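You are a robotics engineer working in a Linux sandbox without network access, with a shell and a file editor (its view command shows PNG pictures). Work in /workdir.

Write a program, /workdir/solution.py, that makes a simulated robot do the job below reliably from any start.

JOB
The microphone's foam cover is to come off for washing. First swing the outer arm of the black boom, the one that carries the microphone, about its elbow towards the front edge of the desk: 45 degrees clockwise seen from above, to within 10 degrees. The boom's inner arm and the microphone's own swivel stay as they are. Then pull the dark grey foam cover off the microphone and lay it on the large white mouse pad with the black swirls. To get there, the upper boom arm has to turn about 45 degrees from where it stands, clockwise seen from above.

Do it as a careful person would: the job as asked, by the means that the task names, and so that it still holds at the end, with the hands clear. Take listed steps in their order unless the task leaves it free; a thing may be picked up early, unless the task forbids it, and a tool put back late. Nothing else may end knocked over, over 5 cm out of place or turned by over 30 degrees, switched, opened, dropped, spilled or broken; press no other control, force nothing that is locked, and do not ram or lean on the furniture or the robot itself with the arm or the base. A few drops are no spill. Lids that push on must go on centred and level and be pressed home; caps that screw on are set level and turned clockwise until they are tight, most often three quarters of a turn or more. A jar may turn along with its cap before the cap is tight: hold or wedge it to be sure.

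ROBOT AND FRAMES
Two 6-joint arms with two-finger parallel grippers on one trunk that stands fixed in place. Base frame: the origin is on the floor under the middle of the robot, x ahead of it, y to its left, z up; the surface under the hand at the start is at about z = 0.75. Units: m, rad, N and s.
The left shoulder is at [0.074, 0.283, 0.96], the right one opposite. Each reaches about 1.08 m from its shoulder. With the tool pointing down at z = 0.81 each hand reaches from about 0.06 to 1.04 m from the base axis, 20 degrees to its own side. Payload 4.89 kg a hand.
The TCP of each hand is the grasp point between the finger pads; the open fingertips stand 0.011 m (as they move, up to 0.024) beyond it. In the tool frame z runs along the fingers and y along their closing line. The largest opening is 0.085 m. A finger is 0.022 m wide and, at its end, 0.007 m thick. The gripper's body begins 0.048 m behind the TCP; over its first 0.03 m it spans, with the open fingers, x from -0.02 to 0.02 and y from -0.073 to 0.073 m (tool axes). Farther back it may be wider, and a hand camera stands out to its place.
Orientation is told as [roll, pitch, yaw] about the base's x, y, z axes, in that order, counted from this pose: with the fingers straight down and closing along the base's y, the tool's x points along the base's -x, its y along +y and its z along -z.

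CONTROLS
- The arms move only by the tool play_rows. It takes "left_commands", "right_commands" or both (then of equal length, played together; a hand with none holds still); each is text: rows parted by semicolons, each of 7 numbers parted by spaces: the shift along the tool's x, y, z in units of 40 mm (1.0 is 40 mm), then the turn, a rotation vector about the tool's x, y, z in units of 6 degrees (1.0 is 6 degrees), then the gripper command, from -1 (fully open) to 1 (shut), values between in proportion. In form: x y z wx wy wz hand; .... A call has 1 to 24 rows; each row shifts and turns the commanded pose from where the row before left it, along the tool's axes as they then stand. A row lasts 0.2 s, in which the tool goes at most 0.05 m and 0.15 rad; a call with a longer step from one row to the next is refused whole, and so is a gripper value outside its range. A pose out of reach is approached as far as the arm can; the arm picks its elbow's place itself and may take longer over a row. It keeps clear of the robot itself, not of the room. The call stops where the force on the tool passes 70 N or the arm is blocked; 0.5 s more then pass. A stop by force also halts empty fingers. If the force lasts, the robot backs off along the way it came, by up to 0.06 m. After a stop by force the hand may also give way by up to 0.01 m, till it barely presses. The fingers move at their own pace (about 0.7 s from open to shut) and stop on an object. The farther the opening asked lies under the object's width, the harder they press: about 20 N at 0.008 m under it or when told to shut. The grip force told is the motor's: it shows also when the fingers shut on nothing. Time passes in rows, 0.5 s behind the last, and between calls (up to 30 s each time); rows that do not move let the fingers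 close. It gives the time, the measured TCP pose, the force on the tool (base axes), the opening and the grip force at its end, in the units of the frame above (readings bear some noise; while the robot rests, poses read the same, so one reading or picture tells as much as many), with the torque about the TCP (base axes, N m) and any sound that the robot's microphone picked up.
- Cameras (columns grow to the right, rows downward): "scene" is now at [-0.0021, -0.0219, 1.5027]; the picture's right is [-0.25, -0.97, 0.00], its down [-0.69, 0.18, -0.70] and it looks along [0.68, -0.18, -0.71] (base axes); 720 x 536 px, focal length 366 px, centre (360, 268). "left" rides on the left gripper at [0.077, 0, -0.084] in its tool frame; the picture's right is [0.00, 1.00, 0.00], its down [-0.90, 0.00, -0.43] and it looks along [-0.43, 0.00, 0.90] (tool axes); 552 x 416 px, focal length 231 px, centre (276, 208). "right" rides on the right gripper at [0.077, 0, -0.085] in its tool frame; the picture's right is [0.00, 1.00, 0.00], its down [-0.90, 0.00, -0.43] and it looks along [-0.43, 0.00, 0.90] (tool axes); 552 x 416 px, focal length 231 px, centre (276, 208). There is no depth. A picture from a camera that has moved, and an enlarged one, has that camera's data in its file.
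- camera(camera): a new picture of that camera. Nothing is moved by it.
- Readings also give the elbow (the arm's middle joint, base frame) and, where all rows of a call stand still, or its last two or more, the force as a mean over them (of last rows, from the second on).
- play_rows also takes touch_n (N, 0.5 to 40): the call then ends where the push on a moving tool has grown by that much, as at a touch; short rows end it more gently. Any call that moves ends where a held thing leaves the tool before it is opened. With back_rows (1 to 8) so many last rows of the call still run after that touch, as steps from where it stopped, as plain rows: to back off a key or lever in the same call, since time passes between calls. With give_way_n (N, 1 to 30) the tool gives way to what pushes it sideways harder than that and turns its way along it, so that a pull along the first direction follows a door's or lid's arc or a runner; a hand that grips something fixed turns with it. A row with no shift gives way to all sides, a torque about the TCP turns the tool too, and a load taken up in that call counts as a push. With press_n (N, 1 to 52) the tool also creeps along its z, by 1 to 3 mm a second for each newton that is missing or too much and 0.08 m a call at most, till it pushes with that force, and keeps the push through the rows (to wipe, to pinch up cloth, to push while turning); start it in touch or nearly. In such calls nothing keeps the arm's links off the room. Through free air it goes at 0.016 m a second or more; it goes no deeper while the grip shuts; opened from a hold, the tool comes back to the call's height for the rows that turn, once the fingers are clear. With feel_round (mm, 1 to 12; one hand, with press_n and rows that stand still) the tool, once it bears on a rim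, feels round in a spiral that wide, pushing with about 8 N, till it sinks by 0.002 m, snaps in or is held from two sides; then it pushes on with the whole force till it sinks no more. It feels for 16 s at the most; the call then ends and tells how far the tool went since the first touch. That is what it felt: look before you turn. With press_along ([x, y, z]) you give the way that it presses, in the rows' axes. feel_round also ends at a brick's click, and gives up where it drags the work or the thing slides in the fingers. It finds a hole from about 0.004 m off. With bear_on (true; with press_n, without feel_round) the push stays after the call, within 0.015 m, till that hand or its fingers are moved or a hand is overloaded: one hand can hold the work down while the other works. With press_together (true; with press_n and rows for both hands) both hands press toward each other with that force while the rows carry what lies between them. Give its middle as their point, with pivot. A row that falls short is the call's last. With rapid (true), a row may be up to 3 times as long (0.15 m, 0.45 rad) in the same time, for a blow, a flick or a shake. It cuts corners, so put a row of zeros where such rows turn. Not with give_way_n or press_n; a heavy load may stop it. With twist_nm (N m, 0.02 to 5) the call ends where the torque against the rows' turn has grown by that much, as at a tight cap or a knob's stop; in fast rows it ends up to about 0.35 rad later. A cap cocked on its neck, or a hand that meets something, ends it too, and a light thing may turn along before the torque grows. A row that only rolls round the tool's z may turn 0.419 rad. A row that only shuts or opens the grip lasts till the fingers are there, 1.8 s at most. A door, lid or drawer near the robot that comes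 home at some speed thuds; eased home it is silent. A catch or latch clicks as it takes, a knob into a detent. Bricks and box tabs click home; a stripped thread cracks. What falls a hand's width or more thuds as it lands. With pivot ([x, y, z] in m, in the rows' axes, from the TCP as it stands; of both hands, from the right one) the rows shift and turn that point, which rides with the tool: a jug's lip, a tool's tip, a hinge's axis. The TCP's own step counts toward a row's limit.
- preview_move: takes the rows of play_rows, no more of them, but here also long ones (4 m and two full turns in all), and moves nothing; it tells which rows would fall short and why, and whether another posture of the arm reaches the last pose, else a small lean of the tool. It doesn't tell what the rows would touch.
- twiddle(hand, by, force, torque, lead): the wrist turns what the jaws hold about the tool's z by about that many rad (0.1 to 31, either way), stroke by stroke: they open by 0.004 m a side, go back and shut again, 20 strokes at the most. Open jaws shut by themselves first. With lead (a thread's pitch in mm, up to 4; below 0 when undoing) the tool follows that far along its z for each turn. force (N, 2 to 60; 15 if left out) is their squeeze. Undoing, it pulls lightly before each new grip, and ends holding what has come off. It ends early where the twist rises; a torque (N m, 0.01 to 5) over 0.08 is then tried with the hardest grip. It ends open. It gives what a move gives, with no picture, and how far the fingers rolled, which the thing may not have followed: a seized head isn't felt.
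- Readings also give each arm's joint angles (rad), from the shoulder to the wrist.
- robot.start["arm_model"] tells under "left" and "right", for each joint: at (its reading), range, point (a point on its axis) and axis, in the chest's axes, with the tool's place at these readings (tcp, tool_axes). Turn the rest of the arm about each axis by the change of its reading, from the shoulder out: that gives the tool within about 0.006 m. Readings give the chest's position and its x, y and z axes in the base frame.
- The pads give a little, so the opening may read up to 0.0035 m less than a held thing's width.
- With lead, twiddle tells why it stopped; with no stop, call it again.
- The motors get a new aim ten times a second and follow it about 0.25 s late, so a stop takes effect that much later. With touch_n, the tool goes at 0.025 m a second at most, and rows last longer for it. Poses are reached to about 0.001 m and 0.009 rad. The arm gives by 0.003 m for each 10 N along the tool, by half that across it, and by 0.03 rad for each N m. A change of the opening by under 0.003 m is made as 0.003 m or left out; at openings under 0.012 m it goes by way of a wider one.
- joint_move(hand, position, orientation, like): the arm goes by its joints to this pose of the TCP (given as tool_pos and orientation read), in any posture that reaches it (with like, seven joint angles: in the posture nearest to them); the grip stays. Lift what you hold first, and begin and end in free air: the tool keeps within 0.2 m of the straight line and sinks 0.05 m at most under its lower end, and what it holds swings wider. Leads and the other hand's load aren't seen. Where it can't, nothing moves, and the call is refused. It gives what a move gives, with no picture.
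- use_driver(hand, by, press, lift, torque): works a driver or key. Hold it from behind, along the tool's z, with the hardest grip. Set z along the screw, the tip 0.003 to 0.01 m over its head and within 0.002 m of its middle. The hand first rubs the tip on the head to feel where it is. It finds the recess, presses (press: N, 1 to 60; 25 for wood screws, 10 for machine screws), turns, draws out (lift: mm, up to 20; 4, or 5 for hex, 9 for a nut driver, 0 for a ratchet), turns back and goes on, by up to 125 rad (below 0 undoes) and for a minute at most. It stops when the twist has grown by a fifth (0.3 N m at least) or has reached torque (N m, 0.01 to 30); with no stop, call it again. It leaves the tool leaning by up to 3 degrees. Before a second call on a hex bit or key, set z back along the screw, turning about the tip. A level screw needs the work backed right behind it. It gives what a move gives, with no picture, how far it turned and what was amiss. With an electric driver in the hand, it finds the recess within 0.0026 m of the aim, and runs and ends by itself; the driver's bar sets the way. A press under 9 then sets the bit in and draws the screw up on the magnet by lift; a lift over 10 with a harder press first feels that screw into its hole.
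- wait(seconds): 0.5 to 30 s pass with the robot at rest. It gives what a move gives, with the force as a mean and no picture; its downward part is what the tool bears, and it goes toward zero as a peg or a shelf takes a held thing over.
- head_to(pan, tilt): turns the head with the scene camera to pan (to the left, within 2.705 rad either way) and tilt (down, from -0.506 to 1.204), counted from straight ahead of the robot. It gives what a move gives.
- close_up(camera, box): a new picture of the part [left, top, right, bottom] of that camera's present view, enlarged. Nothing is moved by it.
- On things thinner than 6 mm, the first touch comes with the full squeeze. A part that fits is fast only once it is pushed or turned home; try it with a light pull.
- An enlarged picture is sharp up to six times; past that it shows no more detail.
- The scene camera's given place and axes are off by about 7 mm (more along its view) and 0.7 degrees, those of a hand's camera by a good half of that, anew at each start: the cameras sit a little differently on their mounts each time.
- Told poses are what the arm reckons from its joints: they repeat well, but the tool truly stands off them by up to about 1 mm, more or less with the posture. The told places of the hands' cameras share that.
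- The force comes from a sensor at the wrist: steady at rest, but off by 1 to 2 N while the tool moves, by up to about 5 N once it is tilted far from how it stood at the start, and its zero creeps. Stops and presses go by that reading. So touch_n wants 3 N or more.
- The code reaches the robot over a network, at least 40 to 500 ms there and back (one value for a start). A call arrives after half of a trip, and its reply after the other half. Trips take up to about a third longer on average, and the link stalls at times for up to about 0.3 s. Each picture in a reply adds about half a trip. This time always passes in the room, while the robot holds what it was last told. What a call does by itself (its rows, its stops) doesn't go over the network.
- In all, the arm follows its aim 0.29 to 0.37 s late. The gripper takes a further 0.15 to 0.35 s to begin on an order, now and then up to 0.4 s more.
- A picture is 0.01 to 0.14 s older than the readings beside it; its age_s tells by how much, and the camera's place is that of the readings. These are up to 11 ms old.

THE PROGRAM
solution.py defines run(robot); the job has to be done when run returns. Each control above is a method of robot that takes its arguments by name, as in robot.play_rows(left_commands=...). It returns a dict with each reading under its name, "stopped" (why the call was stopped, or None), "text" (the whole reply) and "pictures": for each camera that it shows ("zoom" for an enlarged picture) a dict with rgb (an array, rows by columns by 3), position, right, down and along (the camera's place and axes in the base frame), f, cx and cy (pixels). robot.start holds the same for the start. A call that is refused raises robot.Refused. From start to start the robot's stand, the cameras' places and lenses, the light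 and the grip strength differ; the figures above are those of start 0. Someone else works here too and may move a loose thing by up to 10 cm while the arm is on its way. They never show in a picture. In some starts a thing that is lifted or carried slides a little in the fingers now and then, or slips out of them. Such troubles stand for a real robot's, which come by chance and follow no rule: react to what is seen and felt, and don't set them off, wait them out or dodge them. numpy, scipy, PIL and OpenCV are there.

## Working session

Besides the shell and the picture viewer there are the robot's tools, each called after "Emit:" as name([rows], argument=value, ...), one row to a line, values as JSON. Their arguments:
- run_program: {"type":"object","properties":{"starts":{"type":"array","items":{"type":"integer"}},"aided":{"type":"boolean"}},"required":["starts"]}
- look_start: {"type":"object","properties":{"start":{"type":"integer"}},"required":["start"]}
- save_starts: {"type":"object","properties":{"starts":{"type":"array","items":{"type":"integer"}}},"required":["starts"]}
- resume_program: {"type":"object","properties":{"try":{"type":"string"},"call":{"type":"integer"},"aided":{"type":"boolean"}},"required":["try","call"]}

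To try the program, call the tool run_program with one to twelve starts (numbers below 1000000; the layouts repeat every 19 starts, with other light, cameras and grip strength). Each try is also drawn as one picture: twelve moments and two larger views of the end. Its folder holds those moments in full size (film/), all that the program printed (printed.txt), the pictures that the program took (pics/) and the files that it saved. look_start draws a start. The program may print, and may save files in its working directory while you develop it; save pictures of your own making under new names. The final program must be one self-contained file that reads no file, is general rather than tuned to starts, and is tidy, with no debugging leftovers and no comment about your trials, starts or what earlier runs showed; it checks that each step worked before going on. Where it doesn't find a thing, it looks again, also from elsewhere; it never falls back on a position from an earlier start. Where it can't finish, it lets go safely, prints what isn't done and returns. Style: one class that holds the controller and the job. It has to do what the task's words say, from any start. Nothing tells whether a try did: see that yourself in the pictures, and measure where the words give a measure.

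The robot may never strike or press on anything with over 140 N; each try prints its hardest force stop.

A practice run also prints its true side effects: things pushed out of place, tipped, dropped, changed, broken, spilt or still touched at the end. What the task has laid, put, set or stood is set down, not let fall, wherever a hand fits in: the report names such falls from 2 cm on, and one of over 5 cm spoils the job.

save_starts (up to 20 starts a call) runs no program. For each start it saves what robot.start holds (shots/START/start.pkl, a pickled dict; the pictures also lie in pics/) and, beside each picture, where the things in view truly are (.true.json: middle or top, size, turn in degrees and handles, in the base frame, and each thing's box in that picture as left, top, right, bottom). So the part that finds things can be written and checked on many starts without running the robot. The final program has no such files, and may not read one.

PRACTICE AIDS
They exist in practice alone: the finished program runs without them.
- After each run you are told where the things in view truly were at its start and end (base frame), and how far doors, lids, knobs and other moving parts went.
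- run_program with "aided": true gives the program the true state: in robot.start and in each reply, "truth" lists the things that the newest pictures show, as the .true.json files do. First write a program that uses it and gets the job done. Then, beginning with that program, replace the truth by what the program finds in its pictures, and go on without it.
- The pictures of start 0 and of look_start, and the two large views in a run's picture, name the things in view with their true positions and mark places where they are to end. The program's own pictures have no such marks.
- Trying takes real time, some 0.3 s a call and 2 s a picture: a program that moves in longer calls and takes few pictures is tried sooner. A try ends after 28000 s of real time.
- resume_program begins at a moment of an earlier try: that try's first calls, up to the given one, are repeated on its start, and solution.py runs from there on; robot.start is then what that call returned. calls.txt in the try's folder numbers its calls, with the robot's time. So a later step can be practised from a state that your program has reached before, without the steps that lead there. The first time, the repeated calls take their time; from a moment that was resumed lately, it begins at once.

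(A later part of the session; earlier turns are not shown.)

```bash
cd /workdir && wc -l final.py && cat final.py | sed -n 1,420p
```

```text
890 final.py
"""Swing the microphone boom's outer arm, pull the foam cover off and lay it on the mouse pad."""

import cv2
import numpy as np
from scipy.ndimage import map_coordinates
from scipy.optimize import least_squares
from scipy.spatial.distance import cdist
from scipy.spatial.transform import Rotation

UP = np.array([0.0, 0.0, 1.0])
DESK = 0.75
SWING = np.radians(45)

# Shapes, in metres. A boom is [its foot (3), the inner arm's heading, the outer arm's heading].
# A cover, on the microphone or loose, is [its middle (3), its axis towards the closed end (3)].
INNER_LENGTH, OUTER_LENGTH = 0.2668, 0.2215
COVER_RADIUS, COVER_LENGTH = 0.03, 0.11
COVER_PROFILE = [(-0.055, 0.0306)] + [(0.0362 + 0.017 * np.sin(t), 0.0129 + 0.017 * np.cos(t))
                                      for t in np.linspace(0, np.pi / 2, 6)]
COVER_ON_ARM = np.array([0.44, 0.044, 0.261])  # from under the elbow: along the outer arm, to its left, up
MIC_LEAN = np.array([0.338, -0.319, 1.0])
PAD_SIZE, PAD_THICKNESS = np.array([0.42, 0.49]), 0.004

# How far off a first guess may be, and the shrinking distances at which edges are sought.
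BOOM_SPREAD = np.array([0.03, 0.03, 0.003, 0.08, 0.1])
COVER_SPREAD = np.array([0.02, 0.02, 0.01, 0.1, 0.1, 0.1])
MOUNT_SPREAD = np.array([0.003, 0.003, 0.005, 0.006, 0.006, 0.006])
REACHES = (0.03, 0.02, 0.01, 0.005, 0.003)

CELL = 0.005
DESK_GRID = np.stack(np.meshgrid(np.arange(0.1, 1.2, CELL), np.arange(-1.0, 1.0, CELL), indexing="ij"), axis=-1)

OPEN, SHUT = -1, 1
PARK = {"left": np.array([0.33, 0.42, 1.25]), "right": np.array([0.33, -0.42, 1.25])}
RIGHT_SHOULDER = np.array([0.06, -0.42, 0.96])
GATE = np.array([0.42, -0.25, 1.15])  # every trip of the right hand begins and ends here, high over the desk's front
LAY_YAW = -2.4
HEAD_POSES = ((0.0, 0.72), (-0.4, 0.8), (0.4, 0.8), (0.0, 1.0))


# Geometry

def turn(vector):
    return Rotation.from_rotvec(vector).as_matrix()


def heading(angle):
    return np.stack([np.cos(angle), np.sin(angle), np.zeros_like(angle)], axis=-1)


def unit(vector):
    return vector / np.linalg.norm(vector, axis=-1, keepdims=True)


def wrapped(angle):
    return (angle + np.pi) % (2 * np.pi) - np.pi


def ramp(value, zero, one):
    return np.clip((value - zero) / (one - zero), 0, 1)


def tool_axes(fingers, camera_side):
    """The tool's axes, with its z along `fingers` and its x, where the camera rides, towards `camera_side`."""
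    z = unit(fingers)
    y = unit(np.cross(z, camera_side))
    return np.stack([np.cross(y, z), y, z], axis=1)


def pointing_down(yaw):
    return tool_axes(-UP, -heading(yaw))


def between(start, end, step, turn_step):
    """Evenly spaced poses that lead from one pose to another."""
    shift, swing = end[0] - start[0], Rotation.from_matrix(end[1] @ start[1].T).as_rotvec()
    count = int(np.ceil(max(np.linalg.norm(shift) / step, np.linalg.norm(swing) / turn_step, 1)))
    return [(start[0] + share * shift, turn(share * swing) @ start[1]) for share in np.arange(1, count + 1) / count]


# Models: lists of convex parts, each given by its corner points

def lathe(origin, axis, profile):
    side = unit(np.cross(axis, [0.6, 0.8, 0.0] if abs(axis[2]) > 0.5 else UP))
    angles = np.linspace(0, 2 * np.pi, 32, endpoint=False)
    ring = np.outer(np.cos(angles), side) + np.outer(np.sin(angles), np.cross(axis, side))
    return np.vstack([origin + height * axis + radius * ring for height, radius in profile])


def beam(start, end, width, height, corner=0.004):
    side = unit(np.cross(UP, end - start))
    top = np.cross(unit(end - start), side)
    section = [i * (width / 2 - a * corner) * side + j * (height / 2 - b * corner) * top
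               for i in (-1, 1) for j in (-1, 1) for a, b in ((0, 1), (0.3, 0.3), (1, 0))]
    return np.vstack([start + section, end + section])


def under_elbow(boom):
    return boom[:3] + INNER_LENGTH * heading(boom[3])


def on_arm(angle, vector):
    return vector[0] * heading(angle) + vector[1] * heading(angle + np.pi / 2) + vector[2] * UP


def outer_arm(angle, length):
    """The outer arm's middle line at this length from the elbow, counted from the desk under the elbow."""
    return on_arm(angle, (length, 0.0, 0.1305 + 0.085 * length))


def boom_parts(boom):
    foot, elbow = boom[:3], under_elbow(boom)
    return [lathe(foot, UP, [(0.0, 0.0365), (0.0085, 0.0365)]),
            lathe(foot, UP, [(0.005, 0.0176), (0.1086, 0.0176)]),
            beam(foot + 0.0885 * UP, elbow + 0.0885 * UP, 0.0257, 0.0345),
            lathe(elbow, UP, [(0.07, 0.0142), (0.147, 0.0142)]),
            beam(elbow + outer_arm(boom[4], 0.0), elbow + outer_arm(boom[4], OUTER_LENGTH), 0.025, 0.0362)]


def seated_cover(boom):
    return np.concatenate([under_elbow(boom) + on_arm(boom[4], COVER_ON_ARM), unit(on_arm(boom[4], MIC_LEAN))])


def cover_parts(cover):
    return [lathe(cover[:3], unit(cover[3:]), COVER_PROFILE)]


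def mic_parts(cover):
    """The cover and the microphone's body below it."""
    return cover_parts(cover) + [lathe(cover[:3], unit(cover[3:]), [(-0.06, 0.0257), (-0.126, 0.0257)])]


def chain(start, end, radius):
    """A row of balls (x, y, z, radius)."""
    return np.column_stack([np.linspace(start, end, 8), np.full(8, radius)])


def boom_balls(boom):
    """Balls that hold the boom, the microphone and its cable."""
    foot, elbow, cover = boom[:3], under_elbow(boom), seated_cover(boom)
    tip, yoke = elbow + outer_arm(boom[4], OUTER_LENGTH), cover[:3] - 0.07 * cover[3:]
    return np.vstack([chain(foot, foot + 0.09 * UP, 0.03), chain(foot + 0.09 * UP, elbow + 0.09 * UP, 0.025),
                      chain(elbow + outer_arm(boom[4], 0.0), tip, 0.025), chain(tip, yoke, 0.045),
                      chain(cover[:3] - 0.1 * cover[3:], cover[:3] + 0.02 * cover[3:], 0.04)])


def right_wrist(pose):
    """The right wrist's three joints from the hand inwards, and the level direction in which the arm reaches out."""
    wrist = pose[0] - 0.242 * pose[1][:, 2]
    span = (wrist - RIGHT_SHOULDER)[:2]
    out = heading(np.arctan2(span[1], span[0]) - np.arcsin(min(0.134 / np.linalg.norm(span), 1.0)))
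    bend = wrist - 0.1 * unit(np.cross(pose[1][:, 2], np.cross(UP, out)))
    return wrist, bend, bend - 0.127 * np.cross(UP, out), out


def in_reach(pose):
    """Whether the right arm gets there without stretching out, folding up or winding its wrist to the limit."""
    wrist, bend, forearm, _ = right_wrist(pose)
    x, y, _ = (wrist - bend) @ pose[1]
    return abs(np.arctan2(y, -x)) < 2.9 and 0.15 < np.linalg.norm(forearm - RIGHT_SHOULDER) < 0.8


def hand_balls(pose):
    """Balls that hold the right hand with its camera, its wrist and the end of its forearm."""
    place, (x, y, z) = pose[0], pose[1].T
    wrist, bend, forearm, out = right_wrist(pose)
    return np.vstack([chain(place - 0.04 * y, place + 0.04 * y, 0.02),
                      chain(place - 0.06 * z - 0.05 * y, place - 0.06 * z + 0.05 * y, 0.028),
                      chain(place - 0.1 * z, place - 0.1 * z + 0.08 * x, 0.03),
                      chain(place - 0.11 * z, wrist, 0.045), chain(wrist, bend, 0.05), chain(bend, forearm, 0.05),
                      chain(forearm, forearm - 0.2 * out + 0.05 * UP, 0.045)])


def is_free(way, boom, margin):
    """Whether the right hand can go through these poses, clear of the boom and of the screens and panels behind it."""
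    poses = [pose for start, end in zip(way, way[1:]) for pose in between(start, end, 0.04, 0.3)]
    if not all(in_reach(pose) for pose in poses):
        return False
    hand, things = np.vstack([hand_balls(pose) for pose in poses]), boom_balls(boom)
    ahead, left = (hand[:, :2] + hand[:, 3:] - under_elbow(boom)[:2]).T
    behind = (ahead > 0.03) | ((ahead > -0.27) & (left > -0.11) & (hand[:, 2] > DESK + 0.14))
    return not behind.any() and np.min(cdist(hand[:, :3], things[:, :3]) - hand[:, 3:] - things[:, 3]) > margin


# Pictures

def make_view(picture, camera, holding=False):
    """A picture with its camera's data and the maps that the searches work on."""
    rgb = cv2.GaussianBlur(picture["rgb"].astype(np.float32), (0, 0), 0.7)
    red, green, blue = rgb.transpose(2, 0, 1)
    axes = np.stack([picture["right"], picture["down"], picture["along"]], axis=1)
    return dict(camera=camera, holding=holding, rgb=rgb,
                light=np.log(red + 12) + (red - blue) / (red + blue + 30),
                wood=ramp((red - blue) / (red + blue + 10), 0.14, 0.25) * ramp(red - green, 8, 18) * ramp(red, 45, 70),
                dark=ramp(np.maximum(red, green), 120, 90) * ramp(red - blue, 34, 20),
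                position=np.array(picture["position"]), axes=Rotation.from_matrix(axes).as_matrix(),
                f=picture["f"], centre=np.array([picture["cx"], picture["cy"]]) - 0.5)


def remounted(view, mount):
    return dict(view, position=view["position"] + view["axes"] @ mount[:3], axes=view["axes"] @ turn(mount[3:]))


def project(view, points):
    local = (points - view["position"]) @ view["axes"]
    depth = np.maximum(local[..., 2], 1e-3)
    return view["centre"] + view["f"] * local[..., :2] / depth[..., None], depth


def in_sight(view, pixels):
    """Inside the picture, and not behind the camera's own fingers or what they hold."""
    height, width = view["light"].shape
    u, v = pixels[..., 0], pixels[..., 1]
    seen = (u > 2) & (u < width - 3) & (v > 2) & (v < height - 3)
    if view["camera"] != "scene":
        x, y = (u - view["centre"][0]) / view["f"], (v - view["centre"][1]) / view["f"]
        seen &= (y < 0.11) | ((abs(x) < 0.27) & (y < 0.56))
        if view["holding"]:
            seen &= (y < -0.55) | ((abs(x) > 0.5) & (y < 0.05))
    return seen


def sample(image, pixels):
    return map_coordinates(image, [pixels[..., 1], pixels[..., 0]], order=1, mode="nearest")


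def from_above(view, image, height):
    """One of a view's maps laid out on the desk grid at this height, and which cells were seen."""
    pixels, _ = project(view, np.dstack([DESK_GRID, np.full(DESK_GRID.shape[:2], height)]))
    return cv2.remap(image, pixels.astype(np.float32), None, cv2.INTER_LINEAR), in_sight(view, pixels)


# Fitting a model's outline to the edges in pictures

def on_outline(points, marks):
    share = marks[:, 2:3]
    return points[marks[:, 0].astype(int)] * (1 - share) + points[marks[:, 1].astype(int)] * share


def outline(view, parts, spacing=0.005):
    """Marks on the parts' joint outline: two corner indices, the share between them, and the outward normal."""
    points = np.vstack(parts)
    pixels, depth = project(view, points)
    members = np.split(np.arange(len(points)), np.cumsum([len(part) for part in parts])[:-1])
    hulls = [own[cv2.convexHull(pixels[own].astype(np.float32), returnPoints=False)[:, 0]]
             for own in members if depth[own].min() > 0.02]
    found = [np.zeros((0, 5))]
    for hull in hulls:
        a, b = hull, np.roll(hull, -1)
        side = pixels[b] - pixels[a]
        length = np.linalg.norm(side, axis=1)
        run = np.concatenate([[0], np.cumsum(length * (depth[a] + depth[b]) / 2 / view["f"])])
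        at = np.arange(spacing / 2, run[-1], spacing)
        k = np.searchsorted(run, at) - 1
        marks = np.column_stack([a[k], b[k], (at - run[k]) / (run[k + 1] - run[k]),
                                 side[k, ::-1] * [1, -1] / length[k, None]])
        place, _ = project(view, on_outline(points, marks))
        keep = in_sight(view, place)
        for other in hulls:
            if other is not hull:
                polygon = pixels[other].astype(np.float32)
                keep &= [cv2.pointPolygonTest(polygon, tuple(p), False) < 0 for p in place + 3 * marks[:, 3:]]
        found.append(marks[keep])
    return np.vstack(found)


def find_edges(view, parts, reach):
    """For each outline mark, the nearest strong step from dark to light within reach."""
    marks = outline(view, parts)
    place, depth = project(view, on_outline(np.vstack(parts), marks))
    scale = view["f"] / depth
    window = np.maximum(reach * scale, 2.5)[:, None]
    offsets = np.arange(-window.max(initial=3), window.max(initial=3), 0.5)
    normal = marks[:, None, 3:]
    line = place[:, None] + offsets[:, None] * normal
    step = sample(view["light"], line + 1.2 * normal) - sample(view["light"], line - 1.2 * normal)
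    step *= in_sight(view, line)
    best = np.argmax(step * np.exp(-(offsets / window) ** 2) * (abs(offsets) < window), axis=1)
    rows = np.arange(len(marks))
    around = np.clip(best[:, None] + np.arange(-3, 4), 0, len(offsets) - 1)
    mass = np.maximum(step[rows[:, None], around] - 0.5 * step[rows, best, None], 0) + 1e-9
    shift = np.sum(mass * offsets[around], axis=1) / mass.sum(axis=1)
    return dict(marks=marks, pixels=place + shift[:, None] * marks[:, 3:], shift=shift, scale=scale,
                weight=ramp(step[rows, best], 0.15, 0.55))


def support(view, parts):
    """The share of the outline that lies on an edge in the picture."""
    edges = find_edges(view, parts, 0.003)
    good = (edges["weight"] > 0.3) & (abs(edges["shift"]) < np.maximum(1.5, 0.0015 * edges["scale"]))
    return good.sum() / max(len(good), 30)


def fit_outline(model, guess, spread, views, reaches=REACHES):
    """Fit a model, and the camera's mounting error, to views of one camera. Also gives the worst view's support."""
    prior, scale = np.concatenate([guess, np.zeros(6)]), np.concatenate([spread, MOUNT_SPREAD])

    def unpack(change):
        values = prior + change * scale
        return values[:-6], [remounted(view, values[-6:]) for view in views]

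    def errors(change, found, reach):
        values, cameras = unpack(change)
        points = np.vstack(model(values))
        terms = [change]
        for view, edges in zip(cameras, found):
            place, _ = project(view, on_outline(points, edges["marks"]))
            miss = np.sum((place - edges["pixels"]) * edges["marks"][:, 3:], axis=1)
            noise = np.maximum(0.25 * reach * edges["scale"], 0.7)
            terms.append(edges["weight"] * np.sign(miss) * np.sqrt(np.log1p((miss / noise) ** 2)))
        return np.concatenate(terms)

    change = np.zeros(len(prior))
    for reach in reaches:
        values, cameras = unpack(change)
        found = [find_edges(view, model(values), reach) for view in cameras]
        change = least_squares(errors, change, args=(found, reach), max_nfev=12).x
    values, cameras = unpack(change)
    return values, min(support(view, model(values)) for view in cameras)


# Searching the whole desk

def bar_score(view, start, end, radius, count=10):
    """How much each line from start to end looks like a dark bar over the wooden desk."""
    points = start[..., None, :] + np.linspace(0, 1, count)[:, None] * (end - start)[..., None, :]
    side = unit(np.cross((end - start)[..., None, :], points - view["position"]))
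    core = np.min([sample(view["dark"], project(view, points + k * radius * side)[0]) for k in (-0.5, 0, 0.5)], axis=0)
    flanks = [project(view, points + k * (radius + 0.012) * side)[0] for k in (-1, 1)]
    wood = np.mean([sample(view["wood"], flank) * in_sight(view, flank) for flank in flanks], axis=0)
    return np.mean(core * (0.2 + 0.8 * wood) * in_sight(view, project(view, points)[0]), axis=-1)


def search_boom(view):
    """The boom, sought link by link from its foot outwards; None if it is not in the view."""
    feet = np.column_stack([DESK_GRID.reshape(-1, 2), np.full(DESK_GRID[..., 0].size, DESK)])
    feet = feet[sample(view["dark"], project(view, feet)[0]) > 0.5]
    if len(feet) == 0:
        return None
    away = heading(np.arctan2(feet[:, 1] - view["position"][1], feet[:, 0] - view["position"][0]))
    post = (bar_score(view, feet + 0.03 * UP, feet + 0.07 * UP, 0.018, 4)
            + sum(bar_score(view, feet - 0.012 * way, feet + 0.012 * way, 0.036, 3)
                  for way in (away, np.cross(away, UP)))) / 3
    best = np.argsort(-post)[:300]
    feet, post = feet[best], post[best]

    angles = np.radians(np.arange(-180.0, 180.0, 2.0))
    ways = heading(angles)
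    hinges = feet[:, None] + 0.0885 * UP
    inner = post[:, None] + bar_score(view, hinges + 0.03 * ways, hinges + (INNER_LENGTH - 0.02) * ways, 0.019)
    foot, way = np.unravel_index(np.argsort(-inner, axis=None)[:100], inner.shape)

    elbows = (feet[foot] + INNER_LENGTH * ways[way])[:, None]
    mics, lean = elbows + on_arm(angles, COVER_ON_ARM), unit(on_arm(angles, MIC_LEAN))
    outer = (bar_score(view, elbows + outer_arm(angles, 0.03), elbows + outer_arm(angles, OUTER_LENGTH), 0.019)
             + 0.5 * bar_score(view, mics - 0.06 * lean, mics + 0.04 * lean, COVER_RADIUS, 6))
    unfolded = ways[way] @ ways.T > -0.8
    pick, angle = np.unravel_index(np.argmax(inner[foot, way, None] + outer * unfolded), outer.shape)
    boom = np.array([*feet[foot[pick]], angles[way[pick]], angles[angle]])
    boom, fit = fit_outline(boom_parts, boom, BOOM_SPREAD, [view], REACHES[2:])
    return boom if fit > 0.6 else None


def colour_maps(view):
    """Brightness, warmth and green tint."""
    red, green, blue = cv2.GaussianBlur(view["rgb"], (0, 0), 1.3).transpose(2, 0, 1)
    total = red + green + blue + 10
    return [np.log(total), (red - blue) / total, (2 * green - red - blue) / total]


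def colour_at(view, place):
    pixels, _ = project(view, place + np.mgrid[-2:3, -2:3, -2:3].reshape(3, -1).T * 0.006)
    return [np.median(sample(image, pixels)) for image in colour_maps(view)]


def likeness(view, colour):
    """How well each pixel matches the colour that the cover has shown to this camera."""
    bright, warm, green = (image - value for image, value in zip(colour_maps(view), colour))
    return (ramp(bright, -1.0, -0.7) * ramp(bright, 0.6, 0.4) * ramp(warm, -0.04, -0.02) * ramp(warm, 0.12, 0.08)
            * ramp(green, -0.03, -0.015) * ramp(green, 0.05, 0.03)).astype(np.float32)


def spot_cover(view, colour, boom):
    """The middle of a cover that lies loose on the desk; None if it is not in the view."""
    match = likeness(view, colour)
    balls = boom_balls(boom)
    for pixel, depth, radius in zip(*project(view, balls[:, :3]), balls[:, 3]):
        if depth > 0.05:
            cv2.circle(match, (int(pixel[0]), int(pixel[1])), int(radius * view["f"] / depth), 0, -1)
    match, seen = from_above(view, match, DESK + COVER_RADIUS)
    match *= seen
    distance = np.linalg.norm(cell_offsets(0.12), axis=-1)
    core, round_it = (mean_over(match, mask) for mask in (distance < 0.026, (distance > 0.09) & (distance < 0.12)))
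    score = core - 2 * round_it
    cell = np.unravel_index(np.argmax(score), score.shape)
    if score[cell] < 0.45:
        return None
    weights = match * (match > 0.5) * (np.linalg.norm(DESK_GRID - DESK_GRID[cell], axis=-1) < 0.08)
    return np.array([*np.tensordot(weights, DESK_GRID, 2) / weights.sum(), DESK + COVER_RADIUS])


def fit_loose_cover(view, place):
    """The cover at this place, lying in any direction or standing; None if no outline fits."""
    guesses = [np.concatenate([place, heading(angle)]) for angle in np.radians(np.arange(0, 360, 30))]
    standing = place + (view["position"] - place) * (COVER_LENGTH / 2 - COVER_RADIUS) / (view["position"] - place)[2]
    guesses += [np.concatenate([standing, axis]) for axis in (UP, -UP)]
    cover, fit = max((fit_outline(cover_parts, guess, COVER_SPREAD, [view]) for guess in guesses), key=lambda f: f[1])
    return cover if fit > 0.4 else None


def cell_offsets(reach):
    steps = np.arange(-round(reach / CELL), round(reach / CELL) + 1) * CELL
    return np.stack(np.meshgrid(steps, steps, indexing="ij"), axis=-1)


def mean_over(image, mask):
    return cv2.filter2D(image.astype(np.float32), -1, mask / mask.sum(), borderType=cv2.BORDER_CONSTANT)


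def rectangle(size, angle, offsets):
```

```bash
cd /workdir && cat final.py | sed -n 420,1000p
```

```text
def rectangle(size, angle, offsets):
    """Which offsets (..., 2) lie inside a turned rectangle about the origin."""
    return np.all(abs(offsets @ turn(angle * UP)[:2, :2]) < size / 2, axis=-1)


def pad_maps(view):
    """From above: how yellow each cell is, which cells are white, which are wood, and which were seen."""
    rgb, seen = from_above(view, view["rgb"], DESK + PAD_THICKNESS)
    wood, _ = from_above(view, view["wood"], DESK + PAD_THICKNESS)
    red, green, blue = cv2.GaussianBlur(rgb, (0, 0), 1.2).transpose(2, 0, 1)
    white = seen & (rgb.min(axis=2) > 115) & (abs(red - blue) < 0.1 * (red + blue))
    return (green - blue) / (green + blue + 20), white, seen & (wood > 0.5), seen


def search_pad(view):
    """The mouse pad, a mostly white rectangle with wood round it, as (middle, heading); None if it is not in the view."""
    _, white, wood, _ = pad_maps(view)
    offsets = cell_offsets(0.36)
    best = (0.0, None)
    for angle in np.radians(np.arange(-90, 90, 3)):
        inside = rectangle(PAD_SIZE - 0.02, angle, offsets)
        rim = rectangle(PAD_SIZE + 0.05, angle, offsets) & ~rectangle(PAD_SIZE + 0.01, angle, offsets)
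        score = 2 * np.minimum(mean_over(white, inside), 0.5) * mean_over(wood, rim) - 2 * mean_over(wood, inside)
        cell = np.unravel_index(np.argmax(score), score.shape)
        if score[cell] > best[0]:
            best = (score[cell], (DESK_GRID[cell], angle))
    return best[1] if best[0] > 0.5 else None


def on_pad(pad, points, margin=0.0):
    return rectangle(PAD_SIZE - 2 * margin, pad[1], points[..., :2] - pad[0])


def bare_pad(view, pad):
    """Which cells show the pad itself, and which were seen. All else is yellower than its cool whites and greys."""
    yellow, white, _, seen = pad_maps(view)
    inside = on_pad(pad, DESK_GRID)
    if not np.any(inside & white):
        return inside & white, seen
    return inside & seen & (yellow < np.median(yellow[inside & white]) + 0.022), seen


def free_spot(pad, bare):
    """A spot near the pad's middle with room round it; None if the pad is full."""
    bare = cv2.medianBlur(bare.astype(np.uint8), 5)
    room = cv2.distanceTransform(bare, cv2.DIST_L2, 5) * CELL
    score = np.minimum(room, 0.11) - 0.2 * np.linalg.norm(DESK_GRID - pad[0] + [0.06, 0.0], axis=-1)
    cell = np.unravel_index(np.argmax(np.where(room > 0.065, score, -1)), score.shape)
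    return np.array([*DESK_GRID[cell], DESK + PAD_THICKNESS]) if room[cell] > 0.065 else None


# Ways for the hands

def bar_grip(boom):
    """The left hand across the outer arm, leaning away from the panels that hang over the elbow."""
    along, lean = heading(boom[4]), np.radians(27)
    place = under_elbow(boom) + outer_arm(boom[4], 0.135) + 0.003 * UP
    return place, tool_axes(-np.sin(lean) * along - np.cos(lean) * UP, -along)


def way_to_bar(boom):
    """Over the microphone, then in under the hanging panels. The wrist winds up late, as it ends near its limit."""
    place, axes = bar_grip(boom)
    stages = (([-0.32, 0.0, 0.27], 0.5), ([-0.18, -0.05, 0.21], 0.2), ([-0.10, -0.04, 0.14], 0.1), (-0.1 * axes[:, 2], 0.0))
    return [(PARK["left"], pointing_down(-1.5))] + [(place + shift, turn(yaw * UP) @ axes) for shift, yaw in stages]


def backed(pose, distance):
    """The pose drawn back along the fingers."""
    return pose[0] - distance * pose[1][:, 2], pose[1]


def gate():
    return GATE, pointing_down(-1.3)


def side_grip(cover):
    """The right hand across the cover on the microphone, coming from the robot's right, its camera on top."""
    axis, fingers = unit(cover[3:]), heading(np.radians(60))
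    return cover[:3] - 0.005 * axis, tool_axes(fingers - (fingers @ axis) / axis[2] * UP, axis)


def half_raised():
    """The right hand half way between pointing down and its side grip."""
    return turn(0.8 * heading(np.radians(-30))) @ pointing_down(-1.8)


def way_to_mic(cover):
    place, axes = side_grip(cover)
    return [(place - 0.17 * axes[:, 2] + [0.04, -0.02, 0.095], half_raised()),
            (place - 0.11 * axes[:, 2] + 0.025 * axes[:, 0], axes)]


def top_grip(cover, yaw, tilt):
    """The right hand over a loose cover, across it at the yaw nearest to the one given."""
    if is_standing(cover):
        return cover[:3] + 0.025 * UP, pointing_down(yaw) @ tilt
    yaw += wrapped(2 * (np.arctan2(cover[4], cover[3]) - yaw)) / 2
    return cover[:3] + 0.003 * UP, pointing_down(yaw) @ tilt


def is_standing(cover):
    return abs(unit(cover[3:])[2]) > 0.7


def plan_top_grip(cover, boom):
    """The yaw and tilt of the most upright grip on a loose cover that the hand is free to reach; None if there is none."""
    yaws = np.array([-1.3, -0.5, -2.0, 0.3]) if is_standing(cover) else np.arctan2(cover[4], cover[3]) + np.pi * np.arange(-1, 2)
    yaws = sorted(yaws[(yaws > -3.0) & (yaws < 1.8)], key=lambda yaw: abs(yaw + 1.0))
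    for pitch in (0.0, 0.45, -0.45, 0.85):
        for roll in (0.0, 0.3, -0.3):
            for yaw in yaws:
                tilt = turn([roll, 0.0, 0.0]) @ turn([0.0, pitch, 0.0])
                grip = top_grip(cover, yaw, tilt)
                if is_free([gate(), backed(grip, 0.2), grip], boom, 0.012):
                    return yaw, tilt
    return None


class CoverRemoval:
    """The controller of the two arms, and the job that they do."""

    def __init__(self, robot):
        self.robot = robot
        self.state = robot.start
        self.grip = {"left": OPEN, "right": OPEN}
        self.way_out = {"left": [], "right": []}
        self.cover_colour = {}
        self.boom = self.goal = self.mic = None
        self.to_do = []

    # Controller

    def pose(self, hand):
        orientation = Rotation.from_euler("xyz", self.state[hand + "_orientation"]).as_matrix()
        return np.array(self.state[hand + "_tool_pos"]), orientation @ pointing_down(0.0)

    def width(self, hand):
        return self.state[hand + "_gripper_width"]

    def follow(self, hand, poses, **options):
        """Play one row for each pose. Gives why the robot stopped early, or None."""
        for first in range(0, len(poses), 24):
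            rows, last = [], self.pose(hand)
            for pose in poses[first:first + 24]:
                shift = last[1].T @ (pose[0] - last[0]) / 0.04
                swing = Rotation.from_matrix(last[1].T @ pose[1]).as_rotvec() / np.radians(6)
                rows.append(" ".join(f"{value:.4f}" for value in (*shift, *swing, self.grip[hand])))
                last = pose
            self.state = self.robot.play_rows(**{hand + "_commands": "; ".join(rows)}, **options)
            if self.state["stopped"]:
                return self.state["stopped"]
        return None

    def move(self, hand, pose, step=0.035, **options):
        return self.follow(hand, between(self.pose(hand), pose, step, 3 * step), **options)

    def travel(self, hand, pose):
        """Move through free air, and make sure of arriving."""
        stopped = self.move(hand, pose)
        if stopped or np.linalg.norm(self.pose(hand)[0] - pose[0]) > 0.025:
            raise RuntimeError(f"the {hand} hand did not reach its place ({stopped or 'out of reach'})")

    def advance(self, hand, pose):
        """Travel on, and remember the way back."""
        self.way_out[hand].append(self.pose(hand))
        self.travel(hand, pose)

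    def back_out(self, hand, keep=0):
        """Go back along the way in, all but its first `keep` legs."""
        while len(self.way_out[hand]) > keep:
            self.travel(hand, self.way_out[hand].pop())

    def set_grip(self, hand, command):
        self.grip[hand] = command
        self.follow(hand, [self.pose(hand)])

    def take(self, hand, pose, least, most):
        """Go gently to a grip and shut the fingers. Lets go again unless they hold something of the right width."""
        if not self.move(hand, pose, 0.015, touch_n=8):
            self.set_grip(hand, SHUT)
            if least < self.width(hand) < most:
                return True
        self.release(hand)
        return False

    def release(self, hand):
        self.set_grip(hand, OPEN)
        self.travel(hand, backed(self.pose(hand), 0.1))

    def look(self, camera):
        picture = self.robot.camera(camera=camera)["pictures"][camera]
        return make_view(picture, camera, self.grip.get(camera) == SHUT)

    def search(self, finder, name=None):
        """Look over the desk from one head pose after another. Gives the find and its view; a named thing must be found."""
        for pan, tilt in HEAD_POSES:
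            self.state = self.robot.head_to(pan=pan, tilt=tilt)
            view = self.look("scene")
            found = finder(view)
            if found is not None:
                return found, view
        if name:
            raise RuntimeError(f"the {name} was not found")
        return None, None

    def measure(self, hand, model, guess, spread, views, least):
        """Add a view of a hand's camera to `views` and fit the model to them all, from another place if need be."""
        place, axes = self.pose(hand)
        for shift in (None, [-0.03, 0.0, 0.01], [-0.04, -0.04, 0.02]):
            if shift:
                self.travel(hand, (place + shift, axes))
            view = self.look(hand)
            values, fit = fit_outline(model, guess, spread, views + [view])
            if fit < least:
                values, fit = fit_outline(model, guess, spread, views + [view], (0.06, 0.045) + REACHES)
            if fit >= least:
                views.append(view)
                return values
        raise RuntimeError(f"the {hand} hand's camera does not see what it came for")

    # The job

    def run(self):
        try:
            self.do_job()
            print("Done: the boom's outer arm is swung, and the foam cover lies on the mouse pad.")
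        except (RuntimeError, self.robot.Refused) as trouble:
            print(f"Stopped: {trouble}. Not done: {'; '.join(self.to_do) or 'the last check'}.")
            self.let_go()

    def do_job(self):
        swinging, moving = "swinging the boom's outer arm by 45 degrees", "laying the foam cover on the mouse pad"
        self.to_do = [swinging, moving]
        self.park()
        before, _ = self.search(search_boom, "boom")
        self.boom = before
        self.swing_boom()
        self.to_do = [moving]
        self.move_cover()
        self.to_do = []
        self.boom, _ = self.search(search_boom, "boom")
        if np.any(abs(wrapped(self.boom[3:] - before[3:] + [0.0, SWING])) > np.radians(5)):
            self.to_do = [swinging]
            self.swing_boom()

    def park(self):
        """Take both hands straight back from the hanging panels, then out of the head's view."""
        for hand in ("left", "right"):
            place, axes = self.pose(hand)
            self.travel(hand, (np.array([min(place[0], PARK[hand][0]), place[1], place[2]]), axes))
            self.travel(hand, (PARK[hand], pointing_down(0.0)))

    def let_go(self):
        """Set down what is held, open the hands and take them back, as far as the arms allow."""
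        for hand in ("left", "right"):
            try:
                if hand == "right" and self.grip[hand] == SHUT:
                    self.move(hand, gate())
                    place, axes = self.pose(hand)
                    self.move(hand, (np.array([place[0], place[1], DESK + 0.02]), axes), touch_n=4)
                    del self.way_out[hand][2:]
                if self.grip[hand] == SHUT:
                    self.release(hand)
                self.back_out(hand)
            except (RuntimeError, self.robot.Refused) as trouble:
                print(f"The {hand} hand could not be taken back: {trouble}.")

    # Swinging the boom

    def measure_boom(self, views):
        self.boom = self.measure("left", boom_parts, self.boom, BOOM_SPREAD, views, 0.55)

    def approach_bar(self):
        """Bring the left hand over the outer arm, measuring the boom ever more closely on the way."""
        views = []
        overview = bar_grip(self.boom)[0] + [-0.3, 0.05, 0.21]
        self.advance("left", (overview, tool_axes(np.array([0.3, 0.0, -0.24]), -UP)))
        self.measure_boom(views)
        self.back_out("left")
        for stage in range(5):
            self.advance("left", way_to_bar(self.boom)[stage])
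            if stage >= 2:
                self.measure_boom(views)

    def swing_boom(self):
        """Lead the outer arm round its elbow until the camera shows both arms at their goal."""
        self.approach_bar()
        if self.goal is None:
            self.goal = self.boom[3:] - [0.0, SWING]
        for _ in range(4):
            if self.take("left", bar_grip(self.boom), 0.018, 0.034):
                self.lead_bar()
                self.release("left")
            views = []
            self.measure_boom(views)
            self.back_out("left", keep=4)
            self.measure_boom(views)
            if np.all(abs(wrapped(self.goal - self.boom[3:])) < np.radians(3)):
                self.back_out("left")
                return
            self.advance("left", way_to_bar(self.boom)[4])
        raise RuntimeError("the boom's outer arm does not come to its place")

    def lead_bar(self):
        change = np.concatenate([np.zeros(3), wrapped(self.goal - self.boom[3:])])
        count = int(np.ceil(np.abs(change).max() / 0.04)) + 1
        booms = [self.boom + change * step / count for step in range(1, count + 1)]
        self.follow("left", [bar_grip(boom) for boom in booms], touch_n=15)
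        self.boom = min(booms, key=lambda boom: np.linalg.norm(bar_grip(boom)[0] - self.pose("left")[0]))
        self.way_out["left"][1:] = way_to_bar(self.boom)[:4]

    # Moving the cover

    def move_cover(self):
        """Bring the cover to the pad. One that slips away is found, taken again and set down properly."""
        boom, view = self.search(search_boom, "boom")
        self.cover_colour["scene"] = colour_at(view, seated_cover(boom)[:3])
        place = None
        for _ in range(6):
            pad, view = self.search(search_pad, "mouse pad")
            bare, _ = bare_pad(view, pad)
            if free_spot(pad, bare) is None:
                raise RuntimeError("there is no room on the mouse pad")
            self.advance("right", gate())
            hold = self.first_hold(pad) if self.mic is None else self.new_hold(place, pad)
            laid = hold is not None and self.lay_down(*hold, pad, bare)
            if self.grip["right"] == SHUT:
                self.release("right")
            self.back_out("right")
            place, view = self.search(lambda view: spot_cover(view, self.cover_colour["scene"], boom))
            if laid and place is not None and on_pad(search_pad(view) or pad, place, margin=0.05):
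                return
        raise RuntimeError("the foam cover keeps getting away")

    def first_hold(self, pad):
        cover, views = seated_cover(self.boom), []
        for stage in range(2):
            self.advance("right", way_to_mic(cover)[stage])
            cover = self.measure("right", mic_parts, cover, COVER_SPREAD, views, 0.4)
        self.mic = np.concatenate([cover[:3], unit(cover[3:])])
        self.cover_colour["right"] = colour_at(views[0], cover[:3])
        return self.pull_off(cover, pad)

    def new_hold(self, place, pad):
        """Seek the cover where the head saw it, then on the microphone, then on the desk along its way."""
        cover = None if place is None else self.inspect(place)
        if cover is None:
            cover = self.cover_on_mic()
            if cover is not None:
                return self.pull_off(cover, pad)
        start, end = np.array([*self.mic[:2], DESK]), np.array([*pad[0], DESK])
        for share in (0.0, 0.5, 1.0):
            if cover is None:
                cover = self.inspect(start + share * (end - start))
        if cover is None:
            raise RuntimeError("the foam cover is nowhere to be seen")
        return self.pick_up(cover, pad)

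    def cover_on_mic(self):
        """The cover if it is still on the microphone, however far up, with the hand ready beside it."""
        self.advance("right", way_to_mic(self.mic)[0])
        view = self.look("right")
        lifts = np.arange(0.0, 0.105, 0.005)
        points = self.mic[:3] + (lifts[:, None] + np.linspace(-0.05, 0.05, 11))[..., None] * self.mic[3:]
        match = sample(likeness(view, self.cover_colour["right"]), project(view, points)[0]).mean(axis=1)
        if match.max() < 0.6:
            self.back_out("right", keep=1)
            return None
        cover = self.mic + np.concatenate([lifts[np.argmax(match - lifts)] * self.mic[3:], np.zeros(3)])
        cover = self.measure("right", cover_parts, cover, np.array([0.008, 0.008, 0.02, 0.02, 0.02, 0.02]), [], 0.35)
        self.advance("right", way_to_mic(cover)[1])
        return cover

    def holding(self):
        self.set_grip("right", SHUT)
        return self.width("right") > 0.015

    def carry(self, pose):
        """Move the held cover. False if it has slipped out."""
        for _ in range(3):
            stopped = self.move("right", pose, 0.022)
            if (stopped or self.width("right") < 0.025) and not self.holding():
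                return False
            if not stopped:
                return True
        raise RuntimeError(f"the right hand is held up ({stopped})")

    def pull_off(self, cover, pad):
        """Draw the cover off along the microphone's axis and bring it down to carrying height.

        A hold is the hand's tilt and its height over the pad with the cover at rest; None if the cover got away."""
        if not self.take("right", side_grip(cover), 0.025, 0.068):
            return None
        del self.way_out["right"][2:]
        axes = self.pose("right")[1]
        clear = self.mic[:3] + 0.145 * self.mic[3:]
        if self.move("right", (clear, axes), 0.01, touch_n=20) or not self.holding():
            return None
        low = np.array([(clear[0] + pad[0][0]) / 2 - 0.05, clear[1] - 0.38, DESK + 0.12])
        if self.carry((clear + [0.06, -0.2, -0.03], half_raised())) and self.carry((low, pointing_down(LAY_YAW))):
            return np.eye(3), COVER_RADIUS
        return None

    def inspect(self, place):
        """Look at the desk round a place with the right hand's camera. Gives the loose cover, if it is there."""
        for pitch, distance in ((0.0, 0.22), (0.45, 0.25), (0.85, 0.28), (0.45, 0.4)):
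            lookout = backed((place, pointing_down(-1.8) @ turn([0.0, pitch, 0.0])), distance)
            if not is_free([gate(), lookout], self.boom, 0.03):
                continue
            self.advance("right", lookout)
            view = self.look("right")
            self.back_out("right", keep=1)
            seen = spot_cover(view, self.cover_colour["right"], self.boom)
            cover = None if seen is None else fit_loose_cover(view, seen)
            if cover is not None:
                return cover
        return None

    def pick_up(self, cover, pad):
        """Take the loose cover from above, by a way that stays clear of the boom. Gives the hold, or None."""
        plan = plan_top_grip(cover, self.boom)
        if plan is None:
            raise RuntimeError("the foam cover lies where the hand cannot take it")
        yaw, tilt = plan
        views = []
        for distance in (0.2, 0.1):
            self.advance("right", backed(top_grip(cover, yaw, tilt), distance))
            cover = self.measure("right", cover_parts, cover, COVER_SPREAD, views, 0.35)
        grip = top_grip(cover, yaw, tilt)
        self.travel("right", backed(grip, 0.08))
        if not self.take("right", grip, 0.025, 0.07):
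            return None
        lifted = backed(grip, 0.1)
        half_way = np.array([*(lifted[0][:2] + pad[0]) / 2, DESK + 0.15]), pointing_down((yaw + LAY_YAW) / 2) @ tilt
        way = [lifted, half_way]
        if not is_free(way, self.boom, 0.04):
            way = [lifted, backed(grip, 0.2), gate(), (GATE - 0.25 * UP, pointing_down(-1.8) @ tilt)]
        if not all(self.carry(pose) for pose in way):
            return None
        del self.way_out["right"][2:]
        return tilt, COVER_LENGTH / 2 + 0.025 if is_standing(cover) else COVER_RADIUS

    def lay_down(self, tilt, height, pad, bare):
        """Lower the cover onto a free spot until it bears on the pad. False if it has slipped out."""
        axes = pointing_down(LAY_YAW) @ tilt
        spot = free_spot(pad, bare)
        for _ in range(3):
            if not self.carry((spot + (height + 0.1) * UP + 0.1 * heading(LAY_YAW), axes)):
                return False
            bare_now, seen = bare_pad(self.look("right"), pad)
            bare = np.where(seen, bare_now, bare)
            spot = free_spot(pad, bare)
            if spot is None:
                break
            hover = spot + (height + 0.07) * UP, axes
            if not self.carry(hover):
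                return False
            touched = self.move("right", (spot + (height - 0.022) * UP, axes), 0.01, touch_n=4)
            if not self.holding():
                return False
            if touched and self.pose("right")[0][2] < spot[2] + height + 0.03:
                return True
            if not self.carry(hover):
                return False
            bare &= np.linalg.norm(DESK_GRID - spot[:2], axis=-1) > 0.03
        raise RuntimeError("there is no free place on the mouse pad")


def run(robot):
    CoverRemoval(robot).run()
```

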